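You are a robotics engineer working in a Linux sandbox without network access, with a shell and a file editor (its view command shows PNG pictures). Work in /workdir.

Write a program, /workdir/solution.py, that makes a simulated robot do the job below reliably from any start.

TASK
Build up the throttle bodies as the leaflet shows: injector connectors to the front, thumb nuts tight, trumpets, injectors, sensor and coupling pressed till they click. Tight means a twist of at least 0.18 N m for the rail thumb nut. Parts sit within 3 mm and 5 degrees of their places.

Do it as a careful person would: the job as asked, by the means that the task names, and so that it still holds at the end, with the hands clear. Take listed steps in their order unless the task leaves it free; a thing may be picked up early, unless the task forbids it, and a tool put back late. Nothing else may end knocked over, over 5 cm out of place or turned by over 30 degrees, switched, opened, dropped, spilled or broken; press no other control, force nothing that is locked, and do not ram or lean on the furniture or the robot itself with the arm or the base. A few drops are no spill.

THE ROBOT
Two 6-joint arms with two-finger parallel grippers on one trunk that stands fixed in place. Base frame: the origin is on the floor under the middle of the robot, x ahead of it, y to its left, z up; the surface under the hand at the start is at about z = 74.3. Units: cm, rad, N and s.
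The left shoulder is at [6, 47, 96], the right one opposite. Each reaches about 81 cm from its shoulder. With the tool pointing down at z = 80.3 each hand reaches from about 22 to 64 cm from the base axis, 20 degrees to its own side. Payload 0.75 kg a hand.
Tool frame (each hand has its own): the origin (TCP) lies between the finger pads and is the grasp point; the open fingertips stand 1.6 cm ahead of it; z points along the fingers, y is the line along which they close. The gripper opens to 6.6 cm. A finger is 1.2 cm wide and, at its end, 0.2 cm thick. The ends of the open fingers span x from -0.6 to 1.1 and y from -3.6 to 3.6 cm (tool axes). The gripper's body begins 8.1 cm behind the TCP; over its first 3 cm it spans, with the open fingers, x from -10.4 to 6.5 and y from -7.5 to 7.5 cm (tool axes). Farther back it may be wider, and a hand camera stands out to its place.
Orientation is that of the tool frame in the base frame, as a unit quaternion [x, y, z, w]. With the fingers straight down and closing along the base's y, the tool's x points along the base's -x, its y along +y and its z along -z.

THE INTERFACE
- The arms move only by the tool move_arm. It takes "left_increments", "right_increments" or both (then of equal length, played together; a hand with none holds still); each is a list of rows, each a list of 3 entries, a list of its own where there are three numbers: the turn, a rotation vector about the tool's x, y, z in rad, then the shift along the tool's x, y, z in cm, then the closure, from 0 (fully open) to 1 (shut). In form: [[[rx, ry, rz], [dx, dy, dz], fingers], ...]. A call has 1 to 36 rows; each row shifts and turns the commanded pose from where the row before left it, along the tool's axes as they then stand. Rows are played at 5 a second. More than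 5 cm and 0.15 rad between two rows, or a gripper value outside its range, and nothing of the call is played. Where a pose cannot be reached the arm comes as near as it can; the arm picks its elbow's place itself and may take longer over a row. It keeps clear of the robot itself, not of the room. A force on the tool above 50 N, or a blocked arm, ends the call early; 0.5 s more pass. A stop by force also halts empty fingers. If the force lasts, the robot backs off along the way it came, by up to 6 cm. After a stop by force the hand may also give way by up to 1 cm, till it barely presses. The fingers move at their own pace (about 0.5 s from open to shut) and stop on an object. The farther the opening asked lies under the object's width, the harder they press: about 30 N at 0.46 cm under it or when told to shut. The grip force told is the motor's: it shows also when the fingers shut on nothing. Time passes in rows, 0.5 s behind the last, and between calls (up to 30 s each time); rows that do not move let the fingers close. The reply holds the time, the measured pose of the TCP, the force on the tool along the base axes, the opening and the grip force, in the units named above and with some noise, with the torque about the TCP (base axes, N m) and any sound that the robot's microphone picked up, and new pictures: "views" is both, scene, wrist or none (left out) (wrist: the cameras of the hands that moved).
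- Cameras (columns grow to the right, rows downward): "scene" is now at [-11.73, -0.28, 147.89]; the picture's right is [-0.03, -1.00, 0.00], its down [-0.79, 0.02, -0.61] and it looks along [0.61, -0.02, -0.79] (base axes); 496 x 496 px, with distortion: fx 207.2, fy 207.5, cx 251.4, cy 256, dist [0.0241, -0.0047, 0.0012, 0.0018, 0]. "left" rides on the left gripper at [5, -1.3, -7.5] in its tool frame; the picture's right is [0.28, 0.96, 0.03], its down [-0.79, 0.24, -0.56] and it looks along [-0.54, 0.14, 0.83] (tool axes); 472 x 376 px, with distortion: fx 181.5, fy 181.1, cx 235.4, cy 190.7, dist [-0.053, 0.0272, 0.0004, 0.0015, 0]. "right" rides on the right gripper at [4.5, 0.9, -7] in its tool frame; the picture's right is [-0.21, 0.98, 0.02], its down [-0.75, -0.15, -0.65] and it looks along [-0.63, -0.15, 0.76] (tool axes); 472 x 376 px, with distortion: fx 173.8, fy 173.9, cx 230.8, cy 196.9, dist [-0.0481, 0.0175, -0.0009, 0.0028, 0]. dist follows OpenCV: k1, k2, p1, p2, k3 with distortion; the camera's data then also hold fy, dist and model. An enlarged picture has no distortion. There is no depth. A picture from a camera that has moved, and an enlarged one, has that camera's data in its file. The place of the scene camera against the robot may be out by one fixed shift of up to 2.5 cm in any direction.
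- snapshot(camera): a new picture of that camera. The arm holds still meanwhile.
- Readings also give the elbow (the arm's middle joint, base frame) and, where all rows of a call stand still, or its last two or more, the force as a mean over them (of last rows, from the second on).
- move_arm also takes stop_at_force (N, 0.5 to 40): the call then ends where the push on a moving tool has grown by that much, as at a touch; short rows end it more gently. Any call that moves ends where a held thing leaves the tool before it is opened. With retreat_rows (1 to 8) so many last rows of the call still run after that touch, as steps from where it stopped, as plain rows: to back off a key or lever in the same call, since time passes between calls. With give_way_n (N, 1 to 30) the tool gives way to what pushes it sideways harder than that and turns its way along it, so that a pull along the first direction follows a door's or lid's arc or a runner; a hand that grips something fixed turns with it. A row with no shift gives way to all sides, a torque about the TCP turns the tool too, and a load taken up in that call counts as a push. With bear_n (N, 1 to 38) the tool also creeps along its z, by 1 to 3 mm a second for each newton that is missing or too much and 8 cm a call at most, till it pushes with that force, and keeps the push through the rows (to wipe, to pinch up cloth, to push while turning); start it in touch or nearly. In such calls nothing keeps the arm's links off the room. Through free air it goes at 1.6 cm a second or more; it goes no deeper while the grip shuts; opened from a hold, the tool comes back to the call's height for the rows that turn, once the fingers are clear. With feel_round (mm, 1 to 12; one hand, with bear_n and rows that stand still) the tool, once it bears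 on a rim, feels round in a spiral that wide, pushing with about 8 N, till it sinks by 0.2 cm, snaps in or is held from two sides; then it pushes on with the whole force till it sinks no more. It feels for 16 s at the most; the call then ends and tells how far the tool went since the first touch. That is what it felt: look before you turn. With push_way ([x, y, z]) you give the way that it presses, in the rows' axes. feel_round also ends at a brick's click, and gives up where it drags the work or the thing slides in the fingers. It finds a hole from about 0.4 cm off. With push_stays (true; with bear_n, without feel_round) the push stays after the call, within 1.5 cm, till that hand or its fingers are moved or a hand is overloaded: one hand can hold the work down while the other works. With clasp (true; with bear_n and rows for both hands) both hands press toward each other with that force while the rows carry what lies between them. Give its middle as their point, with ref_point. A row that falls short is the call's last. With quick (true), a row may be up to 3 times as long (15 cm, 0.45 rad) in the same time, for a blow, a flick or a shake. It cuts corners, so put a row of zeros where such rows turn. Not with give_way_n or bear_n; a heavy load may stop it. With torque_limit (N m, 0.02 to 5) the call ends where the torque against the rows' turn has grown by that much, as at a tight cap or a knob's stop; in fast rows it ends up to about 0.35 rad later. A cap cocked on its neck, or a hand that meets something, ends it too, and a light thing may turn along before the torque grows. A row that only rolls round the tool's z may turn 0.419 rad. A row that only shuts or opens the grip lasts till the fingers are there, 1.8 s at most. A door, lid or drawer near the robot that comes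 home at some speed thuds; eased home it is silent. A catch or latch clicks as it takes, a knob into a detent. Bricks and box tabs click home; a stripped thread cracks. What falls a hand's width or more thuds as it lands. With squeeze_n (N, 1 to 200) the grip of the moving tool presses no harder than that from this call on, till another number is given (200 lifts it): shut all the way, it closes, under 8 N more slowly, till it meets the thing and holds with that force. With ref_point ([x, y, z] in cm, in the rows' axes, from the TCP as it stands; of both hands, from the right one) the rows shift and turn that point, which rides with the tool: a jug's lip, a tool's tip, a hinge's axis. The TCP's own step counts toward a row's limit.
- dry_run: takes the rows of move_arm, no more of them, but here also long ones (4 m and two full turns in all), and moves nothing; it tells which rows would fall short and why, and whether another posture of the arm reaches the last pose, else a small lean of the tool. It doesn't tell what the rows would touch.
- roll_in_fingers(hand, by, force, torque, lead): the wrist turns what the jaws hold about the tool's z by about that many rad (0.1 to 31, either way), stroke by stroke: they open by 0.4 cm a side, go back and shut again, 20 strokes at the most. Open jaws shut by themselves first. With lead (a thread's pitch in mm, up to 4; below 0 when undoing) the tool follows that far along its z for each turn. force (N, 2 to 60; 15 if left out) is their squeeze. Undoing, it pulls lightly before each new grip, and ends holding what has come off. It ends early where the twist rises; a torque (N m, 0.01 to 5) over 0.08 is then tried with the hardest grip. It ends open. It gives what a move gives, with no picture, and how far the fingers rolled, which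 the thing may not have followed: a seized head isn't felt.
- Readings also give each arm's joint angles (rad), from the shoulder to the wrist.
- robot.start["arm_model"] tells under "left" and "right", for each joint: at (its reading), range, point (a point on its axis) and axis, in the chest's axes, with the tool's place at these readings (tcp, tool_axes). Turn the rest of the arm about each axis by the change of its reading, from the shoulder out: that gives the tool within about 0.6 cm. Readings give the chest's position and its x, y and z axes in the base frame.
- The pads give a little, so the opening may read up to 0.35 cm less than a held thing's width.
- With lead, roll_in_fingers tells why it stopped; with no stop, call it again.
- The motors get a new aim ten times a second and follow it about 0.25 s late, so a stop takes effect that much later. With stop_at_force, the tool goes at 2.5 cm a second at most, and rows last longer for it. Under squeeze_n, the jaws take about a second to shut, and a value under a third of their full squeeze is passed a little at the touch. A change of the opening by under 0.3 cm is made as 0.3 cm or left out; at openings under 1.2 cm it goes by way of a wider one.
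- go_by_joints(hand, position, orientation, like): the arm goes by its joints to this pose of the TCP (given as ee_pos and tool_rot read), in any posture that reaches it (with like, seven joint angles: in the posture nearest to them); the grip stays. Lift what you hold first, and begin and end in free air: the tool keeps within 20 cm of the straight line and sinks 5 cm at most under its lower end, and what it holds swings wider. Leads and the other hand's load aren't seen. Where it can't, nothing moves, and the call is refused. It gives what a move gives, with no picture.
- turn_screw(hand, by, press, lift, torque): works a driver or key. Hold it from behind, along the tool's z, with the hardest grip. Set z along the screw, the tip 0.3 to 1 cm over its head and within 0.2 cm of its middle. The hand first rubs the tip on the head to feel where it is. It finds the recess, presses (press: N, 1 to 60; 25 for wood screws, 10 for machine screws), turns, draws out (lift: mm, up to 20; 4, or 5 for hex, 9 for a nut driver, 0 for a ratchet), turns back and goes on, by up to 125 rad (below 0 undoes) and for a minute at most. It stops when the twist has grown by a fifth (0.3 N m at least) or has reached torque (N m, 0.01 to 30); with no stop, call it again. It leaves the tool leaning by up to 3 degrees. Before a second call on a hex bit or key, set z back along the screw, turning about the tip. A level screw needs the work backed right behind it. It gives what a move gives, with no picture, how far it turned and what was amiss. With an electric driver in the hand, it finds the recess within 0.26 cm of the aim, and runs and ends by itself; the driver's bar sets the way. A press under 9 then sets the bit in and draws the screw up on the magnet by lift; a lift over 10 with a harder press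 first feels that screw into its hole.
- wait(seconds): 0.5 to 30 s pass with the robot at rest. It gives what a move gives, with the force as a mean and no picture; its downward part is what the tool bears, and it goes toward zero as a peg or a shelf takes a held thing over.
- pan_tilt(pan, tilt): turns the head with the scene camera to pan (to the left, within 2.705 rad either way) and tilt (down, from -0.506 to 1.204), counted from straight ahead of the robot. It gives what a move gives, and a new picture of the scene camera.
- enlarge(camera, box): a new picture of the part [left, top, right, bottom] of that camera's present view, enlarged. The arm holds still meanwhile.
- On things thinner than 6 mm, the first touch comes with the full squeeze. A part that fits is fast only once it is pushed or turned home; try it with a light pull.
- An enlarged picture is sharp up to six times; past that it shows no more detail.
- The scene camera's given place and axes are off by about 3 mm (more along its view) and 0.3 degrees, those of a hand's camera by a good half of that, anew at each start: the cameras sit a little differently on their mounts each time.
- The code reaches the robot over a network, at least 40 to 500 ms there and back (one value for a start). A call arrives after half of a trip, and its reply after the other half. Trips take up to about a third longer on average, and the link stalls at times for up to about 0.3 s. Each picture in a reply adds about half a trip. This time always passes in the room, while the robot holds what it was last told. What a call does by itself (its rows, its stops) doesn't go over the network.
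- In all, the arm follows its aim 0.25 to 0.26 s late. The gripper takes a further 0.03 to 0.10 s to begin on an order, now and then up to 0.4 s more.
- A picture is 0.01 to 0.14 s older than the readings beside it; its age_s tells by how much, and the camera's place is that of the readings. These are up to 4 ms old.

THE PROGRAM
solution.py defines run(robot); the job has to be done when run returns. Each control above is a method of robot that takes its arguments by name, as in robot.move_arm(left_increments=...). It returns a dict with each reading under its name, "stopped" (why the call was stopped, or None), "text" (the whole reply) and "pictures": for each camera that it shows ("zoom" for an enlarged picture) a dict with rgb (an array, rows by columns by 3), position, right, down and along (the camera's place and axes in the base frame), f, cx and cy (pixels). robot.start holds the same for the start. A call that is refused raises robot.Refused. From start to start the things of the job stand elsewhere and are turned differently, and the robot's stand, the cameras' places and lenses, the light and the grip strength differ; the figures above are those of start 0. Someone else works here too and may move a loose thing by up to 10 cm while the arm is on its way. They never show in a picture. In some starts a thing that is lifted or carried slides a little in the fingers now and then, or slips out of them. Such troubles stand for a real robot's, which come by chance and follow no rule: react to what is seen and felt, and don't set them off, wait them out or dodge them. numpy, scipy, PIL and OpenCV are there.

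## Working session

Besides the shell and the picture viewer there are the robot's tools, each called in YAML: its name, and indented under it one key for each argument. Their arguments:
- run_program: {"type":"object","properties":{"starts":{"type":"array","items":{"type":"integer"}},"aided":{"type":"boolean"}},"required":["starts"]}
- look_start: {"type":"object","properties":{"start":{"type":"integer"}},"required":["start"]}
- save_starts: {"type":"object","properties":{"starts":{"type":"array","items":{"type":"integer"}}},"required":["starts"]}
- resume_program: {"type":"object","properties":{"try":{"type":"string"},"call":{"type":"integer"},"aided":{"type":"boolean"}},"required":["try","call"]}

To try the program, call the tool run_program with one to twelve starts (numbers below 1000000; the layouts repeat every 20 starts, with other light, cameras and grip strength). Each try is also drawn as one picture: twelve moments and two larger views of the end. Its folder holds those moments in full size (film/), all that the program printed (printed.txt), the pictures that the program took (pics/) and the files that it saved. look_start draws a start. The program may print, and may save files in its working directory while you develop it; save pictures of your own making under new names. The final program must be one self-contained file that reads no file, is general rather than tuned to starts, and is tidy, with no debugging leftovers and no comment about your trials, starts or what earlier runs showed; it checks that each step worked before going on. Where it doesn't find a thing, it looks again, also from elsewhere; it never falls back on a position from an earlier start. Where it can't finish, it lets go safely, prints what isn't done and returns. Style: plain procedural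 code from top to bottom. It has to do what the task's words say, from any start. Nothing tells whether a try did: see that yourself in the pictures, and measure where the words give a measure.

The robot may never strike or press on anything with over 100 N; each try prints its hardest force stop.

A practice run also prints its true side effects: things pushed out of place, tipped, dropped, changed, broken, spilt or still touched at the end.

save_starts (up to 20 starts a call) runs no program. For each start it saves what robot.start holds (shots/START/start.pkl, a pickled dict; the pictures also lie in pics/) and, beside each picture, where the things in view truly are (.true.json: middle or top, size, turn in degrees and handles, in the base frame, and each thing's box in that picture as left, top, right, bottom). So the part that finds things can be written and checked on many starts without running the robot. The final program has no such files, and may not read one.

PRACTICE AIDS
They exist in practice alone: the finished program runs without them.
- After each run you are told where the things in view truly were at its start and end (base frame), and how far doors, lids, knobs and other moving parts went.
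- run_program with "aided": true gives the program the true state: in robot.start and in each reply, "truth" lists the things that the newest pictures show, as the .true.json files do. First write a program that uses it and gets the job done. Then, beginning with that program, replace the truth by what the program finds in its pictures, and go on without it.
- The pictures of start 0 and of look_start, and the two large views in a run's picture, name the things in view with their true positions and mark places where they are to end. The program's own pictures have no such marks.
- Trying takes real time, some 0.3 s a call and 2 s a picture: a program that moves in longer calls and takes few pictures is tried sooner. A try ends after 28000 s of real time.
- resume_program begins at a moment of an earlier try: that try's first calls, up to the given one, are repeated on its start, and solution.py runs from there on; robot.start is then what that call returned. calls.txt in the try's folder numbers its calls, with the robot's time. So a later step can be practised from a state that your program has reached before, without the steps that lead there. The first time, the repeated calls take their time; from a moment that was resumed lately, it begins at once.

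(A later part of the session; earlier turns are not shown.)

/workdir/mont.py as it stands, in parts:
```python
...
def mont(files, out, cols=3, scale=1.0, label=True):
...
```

View /workdir/tmp/a.png

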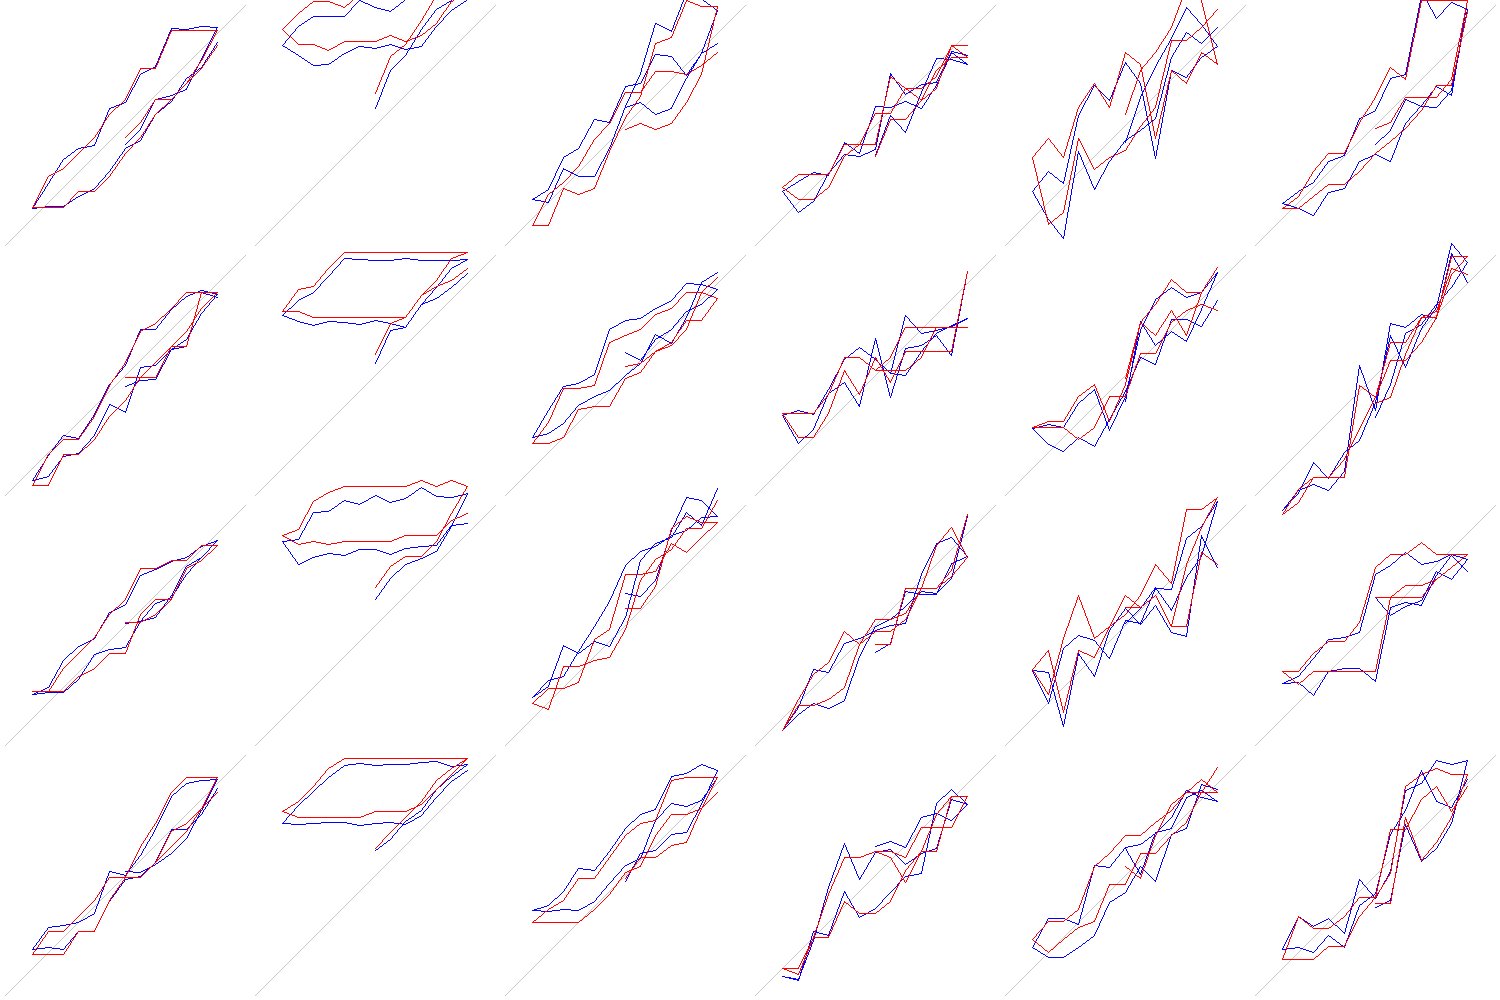

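```bash
cd /workdir && ls && cat vis.py && cat kin.py
```

```text
__pycache__
ba.py
dev.py
dev2.py
kin.py
models.py
mont.py
pics
runs
shots
solution.py
start0
t1.py
t10.py
t11.py
t12.py
t13.py
t2.py
t3.py
t4.py
t5.py
t6.py
t7.py
t8.py
t9.py
t9b.py
tmp
vis.py
import numpy as np, cv2
from scipy.spatial import ConvexHull
from scipy.spatial.transform import Rotation as Rot
def rv(v): return cv2.Rodrigues(np.array(v,float))[0]
def vr(R): return Rot.from_matrix(R).as_rotvec()
def frame(R=None,t=(0,0,0)):
    T=np.eye(4); T[:3,3]=t
    if R is not None: T[:3,:3]=R
    return T
def inv(T): return frame(T[:3,:3].T,-T[:3,:3].T@T[:3,3])
def app(T,p): return np.asarray(p,float)@T[:3,:3].T+T[:3,3]
def rz(a): return rv([0,0,a])
def camT(p): 
    R=np.c_[p['right'],p['down'],p['along']]; u,_,v=np.linalg.svd(R); return frame(u@v,p['position'])
def pix(pic,q):
    z=np.maximum(q[...,2],1e-3)
    return np.stack([pic['cx']+pic['f']*q[...,0]/z,pic['cy']+pic['f']*q[...,1]/z],-1)
def nudge(d,pivot):
    R=rv(d[3:6]); return frame(R,pivot-R@pivot+d[:3])
ALL=[(0,1),(2,3),(4,5),(6,7),(1,3),(5,7),(1,5),(3,7),(0,2),(4,6),(0,4),(2,6)]
def box(lo,hi,n=12,T=np.eye(4)):
    return block(app(T,[[x,y,z] for x in (lo[0],hi[0]) for y in (lo[1],hi[1]) for z in (lo[2],hi[2])]),ALL[:n])
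def block(c,e): return (np.array(c,float),e,np.unique(np.round(ConvexHull(c).equations,5),axis=0))
def hidden(model,P,eye):
    D=eye-P; L=np.linalg.norm(D,axis=1)[:,None]; D=D/L
    out=np.zeros(len(P),bool)
    if model['lathes']:
        if 'cones' not in model: model['cones']=np.array([(x,y,a[0],a[1],b[0],b[1]+(1e-3 if abs(a[1]-b[1])<1e-3 else 0)) for x,y,p in model['lathes'] for a,b in zip(p,p[1:])]).T
        x,y,r0,z0,r1,z1=model['cones']; px,py,pz=P[:,:1]-x,P[:,1:2]-y,P[:,2:]-z0
        k=(r1-r0)/(z1-z0); e=r0-0.004+k*pz; g=k*D[:,2:]
        a=D[:,:1]**2+D[:,1:2]**2-g*g+1e-12; b=px*D[:,:1]+py*D[:,1:2]-e*g; disc=b*b-a*(px*px+py*py-e*e); sq=np.sqrt(np.maximum(disc,0))
        for t in ((-b+sq)/a,(-b-sq)/a):
            u=(pz+t*D[:,2:])/(z1-z0)
            out|=((disc>0)&(t>0.06)&(t<L)&(u>0)&(u<1)).any(1)
    for c,e,pl in model['blocks']:
        den=D@pl[:,:3].T+1e-12; t=-(P@pl[:,:3].T+pl[:,3]+0.005)/den
        tn=np.where(den<0,t,-1e9).max(1); tf=np.where(den>0,t,1e9).min(1)
        out|=(tf>tn)&(tf>0.03)&(tn<L[:,0])
    return out
def edges(model,eye,gap,counts=None):
    P=[];T=[];ID=[];k=0; cnt=[]
    def num(length,least):
        n=counts[len(cnt)] if counts is not None else max(least,int(length/gap))
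        cnt.append(n); return n
    def line(a,b):
        a=np.array(a,float);b=np.array(b,float);l=np.linalg.norm(b-a);n=num(l,0)
        u=(np.arange(n)+.5)/max(n,1); P.append(a+u[:,None]*(b-a)); T.append(np.tile((b-a)/max(l,1e-9),(n,1)))
    for x,y,prof in model['lathes']:
        for r,z,*f in prof:
            if r>0 and not f:
                n=num(2*np.pi*r,12); a=np.arange(n)*2*np.pi/n
                P.append(np.c_[x+r*np.cos(a),y+r*np.sin(a),np.full(n,z)]); T.append(np.c_[-np.sin(a),np.cos(a),np.zeros(n)])
        d=np.hypot(eye[0]-x,eye[1]-y); az=np.arctan2(eye[1]-y,eye[0]-x)
        for (r0,z0,*_),(r1,z1,*_) in zip(prof,prof[1:]):
            if z1>z0+1e-3:
                c=(r0+(r1-r0)/(z1-z0)*(eye[2]-z0))/d
                for sg in (1,-1):
                    a=az+sg*np.arccos(np.clip(c,-1,1)); u=np.array([np.cos(a),np.sin(a)])
                    A=[x+r0*u[0],y+r0*u[1],z0]
                    line(A,[x+r1*u[0],y+r1*u[1],z1] if abs(c)<1 else A)
    for c,e,pl in model['blocks']:
        for i,j in e: line(c[i],c[j])
    return np.vstack(P),np.vstack(T),cnt
def grads(pic,sig=1.0):
    key=('g',sig)
    if key not in pic:
        im=np.log(cv2.GaussianBlur(pic['rgb'].astype(np.float32),(0,0),sig)+30)
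        pic[key]=(cv2.Sobel(im,cv2.CV_32F,1,0,scale=sig/8),cv2.Sobel(im,cv2.CV_32F,0,1,scale=sig/8))
    return pic[key]
def samples(pic,model,C,s=1,px=4):
    eye=inv(C)[:3,3]/s
    gap=px*max(C[2,3],3)/s/pic['f']
    P,T,cnt=edges(model,eye,gap)
    q=app(C,P*s); uv=pix(pic,q); t=pix(pic,app(C,(P+0.01*T)*s))-uv; l=np.linalg.norm(t,axis=1)+1e-9
    H,W=pic['rgb'].shape[:2]
    ok=(q[:,2]>1)&(uv[:,0]>2)&(uv[:,0]<W-3)&(uv[:,1]>2)&(uv[:,1]<H-3)&(l>0.25*0.01*s*pic['f']/np.maximum(q[:,2],1))
    ok[ok]=~hidden(model,P[ok],eye)
    for m,Co in pic.get('occ',[]): ok[ok]=~hidden(m,app(inv(Co),q[ok]),inv(Co)[:3,3])
    n=np.c_[t[:,1],-t[:,0]]/l[:,None]
    return P[ok],uv[ok],n[ok],(eye,gap,cnt,ok)
def across(pic,uv,n,reach,sig=1.0):
    gx,gy=grads(pic,sig); o=np.arange(-reach,reach+.01,0.5)
    X=(uv[:,0,None]+o*n[:,0,None]).astype(np.float32); Y=(uv[:,1,None]+o*n[:,1,None]).astype(np.float32)
    a=cv2.remap(gx,X,Y,cv2.INTER_CUBIC); b=cv2.remap(gy,X,Y,cv2.INTER_CUBIC)
    gn=np.linalg.norm(a*n[:,0,None,None]+b*n[:,1,None,None],axis=2); gt=np.linalg.norm(a*n[:,1,None,None]-b*n[:,0,None,None],axis=2)
    return o,gn,gt
def match(pic,uv,n,reach,sig=1.0):
    o,gn,gt=across(pic,uv,n,reach,sig)
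    pk=np.zeros(gn.shape,bool); pk[:,1:-1]=(gn[:,1:-1]>=gn[:,:-2])&(gn[:,1:-1]>gn[:,2:])
    pk&=(gn>0.025)&(gt<0.5*gn)
    sc=pk*gn/(gn+0.08)*np.exp(-0.5*(o/(0.6*reach))**2)
    j=np.clip(sc.argmax(1),1,len(o)-2); i=np.arange(len(uv))
    a,b,c=gn[i,j-1],gn[i,j],gn[i,j+1]
    off=o[j]+0.25*np.clip((a-c)/np.minimum(a-2*b+c,-1e-9),-1,1)
    return off,pk[i,j]*b/(b+0.08)
def omaps(pic,sig,spread):
    gx,gy=grads(pic,sig); M=[]
    for k in range(8):
        c,s=np.cos(k*np.pi/8),np.sin(k*np.pi/8)
        gn=np.sqrt(((gx*c+gy*s)**2).sum(2)); gt=np.sqrt(((gx*s-gy*c)**2).sum(2))
        m=np.maximum(gn-1.5*gt-0.01,0); m=(m/(m+0.05)).astype(np.float32)
        m=cv2.GaussianBlur(m,(0,0),spread)
        M.append(m-0.7*cv2.blur(m,(25,25)))
    return np.array(M)
def search(pic,M,uv,n,reach,step):
    k=np.round(np.arctan2(n[:,1],n[:,0])/(np.pi/8)).astype(int)%8
    r=int(reach); Mp=np.pad(M,((0,0),(r,r),(r,r))); S=0
    for (u,v),kk in zip(np.round(uv).astype(int),k):
        S=S+Mp[kk,v:v+2*r+1:step,u:u+2*r+1:step]
    j=np.unravel_index(np.argmax(S),S.shape)
    return np.array([j[1]*step-r,j[0]*step-r],float),S.max()/len(uv)
def fit(pic,model,C,s=1,reaches=(8,6,4,3,2,2),px=4,damp=[1,1,1,400,400,400.]):
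    for reach in reaches:
        P,uv,n,_=samples(pic,model,C,s,px)
        off,w=match(pic,uv,n,reach)
        q=app(C,P*s); pv=q.mean(0)
        J=np.stack([((pix(pic,app(nudge(e*1e-4,pv),q))-uv)*n).sum(1)/1e-4 for e in np.eye(6)],1)
        d=np.zeros(6)
        for it in range(6):
            r=off-J@d; ww=w/(1+(r/(0.25*reach*(2 if it<2 else 1)))**2)**2
            A=J.T@(J*ww[:,None])+np.diag(damp); d=np.linalg.solve(A,J.T@(ww*off))
        C=nudge(d,pv)@C
    return C,np.mean((w>0)&(abs(r)<1)),A
def draw(pic,model,C,s=1,up=2,px=3,im=None,col=(0,255,0)):
    if im is None: im=cv2.resize(pic['rgb'][:,:,::-1],None,fx=up,fy=up,interpolation=cv2.INTER_CUBIC)
    P,uv,n,_=samples(pic,model,C,s,px)
    for u,v in (uv+.5)*up-.5: cv2.circle(im,(int(round(u*8)),int(round(v*8))),5,col,-1,cv2.LINE_AA,3)
    return im
from vis import *
SH={'left':np.array([6,47,96.]),'right':np.array([6,-47,96.])}
R0=np.array([[0,0,1],[0,1,0],[-1,0,0.]])
def canon(h,q):
    q=np.array(q)[[0,1,3,4,5,6]]
    return q*[-1,1,1,-1,1,-1] if h=='left' else q
def chain(h,q):
    R=np.eye(3); p=SH[h].copy(); ax=[]; pts=[]
    for a,ang,link in zip((2,1,1,0,1,0),q-[0,0,np.pi/2,0,0,0],([0,0,0],[6,0,30],[20,0,0],[10,0,0],[10.5,0,0],[9.5,0,0])):
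        ax.append(R[:,a]); pts.append(p); R=R@rv(np.eye(3)[a]*ang); p=p+R@link
    return frame(R@R0,p),np.array(ax),np.array(pts)
def fk(h,q): return chain(h,q)[0]
def grav(h,q):
    T,ax,pts=chain(h,q)
    ms=[(1,(pts[1]+pts[2]*2)/3,0.8),(2,(pts[2]+pts[3])/2,0.32),(3,(pts[3]+pts[4])/2,0.41),(4,(pts[4]+pts[5])/2,0.12),(5,app(T,[-1.5,0,-10]),0.6)]
    return np.array([sum(ax[j]@np.cross(c-pts[j],[0,0,-9.81*m]) for k,c,m in ms if k>=j)/100 for j in range(6)])
def ik(h,T):
    w=T[:3,3]-20*T[:3,2]-SH[h]; r=np.hypot(w[0],w[1]); d=np.linalg.norm(w); L1=np.hypot(6,30)
    a1=np.arctan2(w[1],w[0]); up=np.arctan2(w[2],r)
    e1=up+np.arccos(np.clip((d*d+L1*L1-900)/(2*d*L1),-1,1)); e2=up-np.arccos(np.clip((d*d+900-L1*L1)/(60*d),-1,1))
    q2=np.arctan2(30,6)-e1; q3=np.pi/2-e2-q2
    M=(rz(a1)@rv([0,-e2,0])).T@T[:3,:3]@R0.T
    return np.array([a1,q2,q3,np.arctan2(M[1,0],-M[2,0]),np.arccos(np.clip(M[0,0],-1,1)),np.arctan2(M[0,1],M[0,2])])
```

```bash
cd /workdir && cat dev.py dev2.py models.py ba.py t2.py mont.py solution.py; cat t8.py
```

```text
import numpy as np, pickle
from scipy.spatial.transform import Rotation as Rot
SH={'left':np.array([6,47,96.]),'right':np.array([6,-47,96.])}
def rv(v): return Rot.from_rotvec(v).as_matrix()
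def vr(R): return Rot.from_matrix(R).as_rotvec()
def tool(az,tilt,roll=0):
    return rv([0,0,np.radians(az)])@rv([0,-np.radians(tilt),0])@np.diag([-1.,1,-1])@rv([0,0,np.radians(roll)])
def radial(h,p): return np.degrees(np.arctan2(p[1]-SH[h][1],p[0]-SH[h][0]))
class D:
    def __init__(s,robot):
        s.r=robot; s.last=robot.start; s.log=[]; s.cmd={}; s.g={}; s.mount={}; s.cam={}
        for h in SH:
            s.cmd[h]=s.pose(h); s.g[h]=0 if s.last[h+'_gripper_force']<2 else 1
        for c in ('left','right','scene'):
            p=robot.start['pictures'].get(c) or robot.snapshot(camera=c)['pictures'][c]
            s.cam[c]=p
            if c!='scene':
                t,R=s.pose(c); s.mount[c]=(R.T@(p['position']-t),R.T@np.c_[p['right'],p['down'],p['along']])
        s.log.append(dict(kind='start',r=robot.start))
    def pose(s,h): return np.array(s.last[h+'_ee_pos']),Rot.from_quat(s.last[h+'_tool_rot']).as_matrix()
    def rows(s,h,p,R,g,step=3.,rs=0.12):
        p0,R0=s.cmd[h]; w=vr(R0.T@R); n=int(max(1,np.ceil(np.linalg.norm(p-p0)/step),np.ceil(np.linalg.norm(w)/rs)))
        out=[[list(w/n),list((R0@rv(w*i/n)).T@(p-p0)/n),g] for i in range(n)]
        s.cmd[h]=(np.array(p,float),R); return out
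    def play(s,h,rows,tag='',**kw):
        for i in range(0,len(rows),36):
            s.last=s.r.move_arm(**{h+'_increments':rows[i:i+36]},**kw)
            if s.last['stopped']: break
        s.log.append(dict(kind='move',h=h,cmd=s.cmd[h],r=s.last,tag=tag,kw=kw))
        if s.last['stopped']:
            print('STOP',tag,s.last['stopped']); s.cmd[h]=s.pose(h)
        return s.last
    def go(s,h,p,R=None,g=None,step=3.,hold=1,tag='',**kw):
        if g is not None: s.g[h]=g
        if R is None: R=s.cmd[h][1]
        return s.play(h,s.rows(h,np.array(p,float),R,s.g[h],step)+[[[0,0,0],[0,0,0],s.g[h]]]*hold,tag,**kw)
    def grip(s,h,g,n=3,**kw):
        s.g[h]=g; return s.play(h,[[[0,0,0],[0,0,0],g]]*n,'grip',**kw)
    def campose(s,c):
        if c=='scene':
            p=s.cam[c]; return p['position'],np.c_[p['right'],p['down'],p['along']]
        t,R=s.pose(c); return t+R@s.mount[c][0],R@s.mount[c][1]
    def zoom(s,c,target=None,rad=None,z=1,tag=''):
        p=s.cam[c]; H,W=p['rgb'].shape[:2]
        if target is None: u,v=W/2,H/2
        else:
            t,R=s.campose(c); q=R.T@(np.array(target)-t); u=p['cx']+p['f']*q[0]/q[2]; v=p['cy']+p['f']*q[1]/q[2]
            if rad: z=np.clip(H/2/(p['f']*rad/q[2]),1,6)
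        w,hh=W/z/2,H/z/2; u=np.clip(u,w,W-w); v=np.clip(v,hh,H-hh)
        r=s.r.enlarge(camera=c,box=[float(u-w),float(v-hh),float(u+w),float(v+hh)])
        s.log.append(dict(kind='pic',c=c,pic=r['pictures']['zoom'],r=s.last,truth=r.get('truth'),tag=tag,cmd=s.cmd.get(c)))
        return r
    def snap(s,c,tag=''):
        r=s.r.snapshot(camera=c)
        s.log.append(dict(kind='pic',c=c,pic=r['pictures'][c],r=s.last,truth=r.get('truth'),tag=tag,cmd=s.cmd.get(c)))
        return r
    def look(s,h,target,dist,az,tilt,roll=0,off=12):
        R=tool(az,tilt,roll); d=R@np.array([-np.sin(np.radians(off)),0,np.cos(np.radians(off))])
        p=np.array(target)-dist*d-R@s.mount[h][0]
        return p,R
    def reach(s,h,p,R): return np.linalg.norm(p-20*R[:,2]-SH[h])
    def save(s): pickle.dump(s.log,open('log.pkl','wb'))
def find(truth,name): return [t for t in truth if t['name']==name]
from kin import *
import dev, pickle
from dev import tool, radial, find
class D2(dev.D):
    def __init__(s,robot):
        super().__init__(robot); s.qc={h:s.q(h) for h in SH}; s.base=set(robot.start)
    def T(s,h): p,R=s.pose(h); return frame(R,p)
    def q(s,h): return ik(h,s.T(h))
    def drive(s,h,qs,g=None,step=3.5,tag='',**kw):
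        if g is not None: s.g[h]=g
        rows=[]; q0=s.qc[h]
        for q in qs:
            n=1
            while True:
                Ts=[fk(h,q0+(q-q0)*i/n) for i in range(n+1)]; Ds=[inv(a)@b for a,b in zip(Ts,Ts[1:])]
                if max(np.linalg.norm(d[:3,3]) for d in Ds)<=step and max(np.linalg.norm(vr(d[:3,:3])) for d in Ds)<0.14 and abs(q-q0).max()/n<0.2: break
                n+=1
            rows+=[[vr(d[:3,:3]).tolist(),d[:3,3].tolist(),s.g[h]] for d in Ds]; q0=q
        s.qc[h]=q0; T=fk(h,q0); s.cmd[h]=(T[:3,3],T[:3,:3])
        r=s.play(h,rows,tag,**kw); s.log[-1]['qc']=q0
        ex={k:v for k,v in r.items() if k not in s.base and 'allow' not in k and 'mean' not in k}
        if ex: print(tag,ex)
        if r['stopped'] or any('out of reach' in k for k in ex): s.qc[h]=s.q(h)
        return r
    def to(s,h,p,R,hold=1,**kw): return s.drive(h,[ik(h,frame(R,p))]*(1+hold),**kw)
    def line(s,h,p,R=None,step=1,hold=1,**kw):
        T=fk(h,s.qc[h]); R=T[:3,:3] if R is None else R; n=max(1,int(np.ceil(np.linalg.norm(p-T[:3,3])/step)))
        return s.drive(h,[ik(h,frame(T[:3,:3]@rv(vr(T[:3,:3].T@R)*min(i/n,1)),T[:3,3]+(p-T[:3,3])*min(i/n,1))) for i in range(1,n+1+hold)],**kw)
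from vis import *
FP=dict(xa=0.82,xb=-0.16,zt=1.616,y0=0.03,t0=0.09,xc=1.705,xe=-1.83,yi=0.486,yo=2.27)
def fingers(p,gap):
    g=type('o',(),p); B=[]
    for sg in (-1,1):
        c=[(g.xe,g.yi,-3),(g.xb,g.y0,g.zt),(g.xe,g.yo,-3),(g.xb,g.y0+g.t0,g.zt),(g.xc,g.yi,-3),(g.xa,g.y0,g.zt),(g.xc,g.yo,-3),(g.xa,g.y0+g.t0,g.zt)]
        B.append(block([(x,sg*(y+gap/2),z) for x,y,z in c],[(0,1),(6,7),(1,5),(4,5)]))
    return dict(lathes=[],blocks=B)
from vis import *
def bundle(views,build,p,free,reach,px=4,prior=None):
    """views: list of dict(pic,C,s); one Gauss-Newton step on p with poses marginalised"""
    A=np.eye(len(free))*20; b=np.zeros(len(free)); m=build(p)
    ms=[build({**p,k:p[k]+1e-4}) for k in free]
    for v in views:
        pic,C,s=v['pic'],v['C'],v['s']
        P,uv,n,(eye,gap,cnt,ok)=samples(pic,m,C,s,px)
        off,w=match(pic,uv,n,reach); q=app(C,P*s); pv=q.mean(0)
        J=np.stack([((pix(pic,app(nudge(e*1e-4,pv),q))-uv)*n).sum(1)/1e-4 for e in np.eye(6)],1)
        G=np.stack([((pix(pic,app(C,edges(mm,eye,gap,cnt)[0][ok]*s))-uv)*n).sum(1)/1e-4 for mm in ms],1)
        w=w/(1+(off/(0.35*reach))**2)**2
        Jw=J*w[:,None]; Gw=G*w[:,None]; K=np.linalg.inv(J.T@Jw+np.diag(prior if prior is not None else [1,1,1,400,400,400.]))
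        A+=G.T@Gw-(Gw.T@J)@K@(J.T@Gw); b+=Gw.T@off-(Gw.T@J)@K@(Jw.T@off)
        pic.pop(('g',1.0),None)
    d=np.linalg.solve(A,b)
    return {**p,**{k:p[k]+x*1.3 for k,x in zip(free,d)}}
import json,pickle,cv2,numpy as np
def things(s):
    th={}
    for c in ('scene','left','right'):
        for t in json.load(open(f'shots/{s}/pics/000_{c}.true.json'))['things']:
            th[(t['name'],tuple(t['centre']))]=t
    by={}
    for (n,c),t in th.items(): by.setdefault(n,[]).append(t)
    return by
if __name__=='__main__':
  L=np.array([6,47]);R=np.array([6,-47])
  def d(p): return f"{np.linalg.norm(p[:2]-L):.0f}/{np.linalg.norm(p[:2]-R):.0f}"
  for s in range(20):
    by=things(s); b=by['throttle body bank'][0]; k=b['size'][0]/30; a=np.radians(b['yaw']); c=np.array(b['centre'][:2])
    u=np.array([np.cos(a),np.sin(a)]); v=np.array([-np.sin(a),np.cos(a)])
    P=lambda x,y:c+k*(x*u+y*v)
    g=lambda n:','.join(d(np.array(t['centre'])) for t in by[n])
    print(s,'sen',g('air pressure sensor'),'>',d(P(-11.5,3)),'inj',g('green injector'),'>',d(P(-7,-3)),d(P(0,-3)),d(P(7,-3)),'rail',g('fuel rail'),'nut',g('rail thumb nut'),'>',d(P(-11.5,-3)),d(P(11.5,-3)),'cp',g('fuel coupling'),'body',d(P(-7,2)),d(P(0,2)),d(P(7,2)))
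import sys, cv2, numpy as np
def mont(files, out, cols=3, scale=1.0, label=True):
    ims=[]
    for f in files:
        im = cv2.imread(f) if isinstance(f,str) else f
        if scale!=1: im=cv2.resize(im,None,fx=scale,fy=scale,interpolation=cv2.INTER_CUBIC if scale>1 else cv2.INTER_AREA)
        if label and isinstance(f,str):
            im=im.copy(); cv2.putText(im,f.split('/')[-1][:-4],(3,12),0,0.42,(0,255,255),1)
        ims.append(im)
    h=max(i.shape[0] for i in ims); w=max(i.shape[1] for i in ims)
    rows=(len(ims)+cols-1)//cols
    M=np.zeros((rows*h,min(cols,len(ims))*w,3),np.uint8)
    for k,i in enumerate(ims):
        M[(k//cols)*h:(k//cols)*h+i.shape[0],(k%cols)*w:(k%cols)*w+i.shape[1]]=i
    cv2.imwrite(out,M)
if __name__=='__main__':
    mont(sys.argv[4:],sys.argv[1],int(sys.argv[2]),float(sys.argv[3]))
import sys; sys.path.insert(0,'/workdir')
from dev2 import *
np.set_printoptions(suppress=True,precision=2,linewidth=200)
def run(robot):
    d=D2(robot); T=robot.start['truth']; X=[]
    try:
        for h,rr in (('left',58),('right',50)):
            az=-25 if h=='left' else 25; R=tool(az+10,25,20)
            p=SH[h]+[rr*np.cos(np.radians(az)),rr*np.sin(np.radians(az)),9]+20*R[:,2]
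            d.to(h,p,R); t0=d.last['t']
            r=robot.go_by_joints(hand=h,position=p.tolist(),orientation=Rot.from_matrix(R).as_quat().tolist(),like=d.last[h+'_joint angles']); d.last=r; print(r['t']-t0,{k:v for k,v in r.items() if k not in d.base})
            q=d.qc[h].copy(); A=np.array([.012,-.03,.03,.012,-.012,.012]); Y=[]
            A=np.array([.012,.03,.03,.015,.015,.015])
            for a in np.r_[np.linspace(0,1,7),np.linspace(1,-1,13)[1:],np.linspace(-1,1,13)[1:],-1,1,-1,1,1,1]:
                r=d.drive(h,[q+a*A]*2); Y.append((a*A,d.q(h)-q,canon(h,r[h+'_joint angles'])-q))
            X.append(np.array(Y))
        pickle.dump(X,open('X.pkl','wb'))
    finally: d.save()
from kin import *; import pickle
from scipy.optimize import least_squares
np.set_printoptions(suppress=True,precision=2,linewidth=200)
D=pickle.load(open('tmp/E.pkl','rb'))
e=np.array([np.r_[(fk(d['h'],canon(d['h'],d['q']))-d['T'])[:3,3]] for d in D]); print('fk err',e.mean(0),e.std(0))
for st in (18,0,6):
  for h in SH:
    S=[d for d in D if d['st']==st and d['h']==h]
    if len(S)<8: continue
    for d in S: d['c']=canon(h,d['q']); d['g']=grav(h,d['c'])
    for name,mask in (('off',[1]*6+[0]*6+[1]*3+[0]*6),('off+g',[1]*6+[0,1,1,1,1,1]+[1]*3+[0]*6),('off+base',[1]*6+[0]*6+[1]*3+[1]*5+[0]),('all',[1]*6+[0,1,1,1,1,1]+[1]*3+[1]*5+[0])):
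        def res(x,raw=False):
            x=x*mask; o=[]
            for d in S:
                T=nudge(np.r_[x[15:18],np.radians(x[18:21])],SH[h])@fk(h,d['c']+np.radians(x[:6]+x[6:12]*d['g']))@inv(fk(h,d['c']))@d['T']@frame(None,x[12:15])
                o.append(np.r_[d['Tt'][:3,3]-T[:3,3],np.degrees(vr(d['Tt'][:3,:3]@T[:3,:3].T))])
            return np.array(o) if raw else np.r_[(np.array(o)/[.05,.05,.05,.2,.2,.2]).ravel(),x/5]
        x=least_squares(res,np.zeros(21),loss='soft_l1').x
        print(st,h[0],len(S),name,1.48*np.median(abs(res(x,True)),0),x[np.array(mask)>0])
```

View /workdir/start0/pics/000_scene.png

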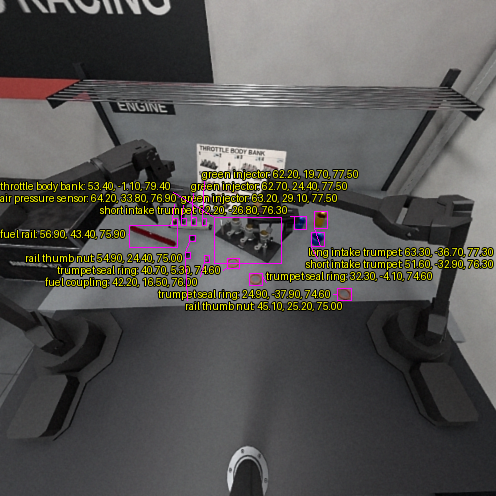

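```bash
cd /workdir && ls runs; ls runs/006_start18/pics | head -150 | tr '\n' ' ' | cut -c1-600; python3 -c "
import pickle
L=pickle.load(open('runs/006_start18/log.pkl','rb'))
print([(i,l['tag'],l['c']) for i,l in enumerate(L) if l['kind']=='pic'])
"; ls tmp
```

```text
002_start0
003_start0
005_start0
005_start18
005_start6
006_start0
006_start18
006_start6
007_start0
007_start18
008_start0
008_start18
000_left.json 000_left.png 000_right.json 000_right.png 000_scene.json 000_scene.png 004_scene.json 004_scene.png 005_zoom.json 005_zoom.png 006_zoom.json 006_zoom.png 007_zoom.json 007_zoom.png 008_zoom.json 008_zoom.png 009_zoom.json 009_zoom.png 010_zoom.json 010_zoom.png 011_zoom.json 011_zoom.png 015_zoom.json 015_zoom.png 020_zoom.json 020_zoom.png 025_zoom.json 025_zoom.png 029_zoom.json 029_zoom.png 034_zoom.json 034_zoom.png 039_zoom.json 039_zoom.png 044_zoom.json 044_zoom.png 049_zoom.json 049_zoom.png 054_zoom.json 054_zoom.png 059_zoom.json 059_zoom.png 064_zoom.json 064_zoom.png 
[(3, '', 'scene'), (4, 'bank', 'scene'), (5, 'green injector', 'scene'), (6, 'fuel rail', 'scene'), (7, 'fuel coupling', 'scene'), (8, 'rail thumb nut', 'scene'), (9, 'long intake trumpet', 'scene'), (10, 'trumpet seal ring', 'scene'), (13, 'air pressure sensor', 'left'), (17, 'air pressure sensor', 'left'), (21, 'air pressure sensor', 'left'), (25, 'green injector', 'left'), (29, 'green injector', 'left'), (33, 'green injector', 'left'), (37, 'fuel coupling', 'left'), (41, 'fuel coupling', 'left'), (45, 'fuel coupling', 'left'), (49, 'rail thumb nut', 'left'), (53, 'rail thumb nut', 'left'), (57, 'rail thumb nut', 'left'), (61, 'bank', 'left'), (63, 'bank', 'left'), (65, 'bank', 'left'), (67, 'bank', 'left'), (69, 'bank', 'left'), (71, 'bank', 'left'), (73, 'bank', 'left'), (75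, 'bank', 'left'), (77, 'bank', 'left'), (79, 'bank', 'left'), (81, 'bank', 'left'), (83, 'bank', 'left'), (85, 'bank', 'left'), (87, 'bank', 'left'), (89, 'bank', 'left'), (91, 'bank', 'left'), (93, 'bank', 'left'), (95, 'bank', 'left'), (97, 'bank', 'left'), (99, 'bank', 'left'), (101, 'bank', 'left'), (103, 'bank', 'left'), (105, 'bank', 'left'), (107, 'bank', 'left'), (109, 'bank', 'left'), (111, 'bank', 'left'), (113, 'bank', 'left'), (115, 'bank', 'left'), (117, 'bank', 'left'), (119, 'bank', 'left'), (123, 'long intake trumpet', 'right'), (127, 'long intake trumpet', 'right'), (131, 'long intake trumpet', 'right'), (135, 'short intake trumpet', 'right'), (139, 'short intake trumpet', 'right'), (143, 'short intake trumpet', 'right'), (147, 'trumpet seal ring', 'right'), (151, 'trumpet seal ring', 'right'), (155, 'trumpet seal ring', 'right'), (159, 'bank', 'right'), (161, 'bank', 'right'), (163, 'bank', 'right'), (165, 'bank', 'right'), (167, 'bank', 'right'), (169, 'bank', 'right'), (171, 'bank', 'right'), (173, 'bank', 'right'), (175, 'bank', 'right'), (177, 'bank', 'right'), (179, 'bank', 'right'), (181, 'bank', 'right'), (183, 'bank', 'right'), (185, 'bank', 'right'), (187, 'bank', 'right'), (189, 'bank', 'right'), (191, 'bank', 'right'), (193, 'bank', 'right'), (195, 'bank', 'right'), (197, 'bank', 'right'), (199, 'bank', 'right'), (201, 'bank', 'right'), (203, 'bank', 'right'), (205, 'bank', 'right'), (207, 'bank', 'right'), (209, 'bank', 'right'), (211, 'bank', 'right'), (213, 'bank', 'right'), (215, 'bank', 'right'), (217, 'bank', 'right')]
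E.pkl
V.pkl
a.png
```

```bash
cd /workdir && python3 -c "
import pickle
from mont import mont
L=pickle.load(open('runs/006_start18/log.pkl','rb'))
mont([L[i]['pic']['rgb'][:,:,::-1] for i in (4,5,6,17,29,41,53,65,131,139,151,171)],'tmp/a.png',4,0.9)
"
```

```text
(no output)
```

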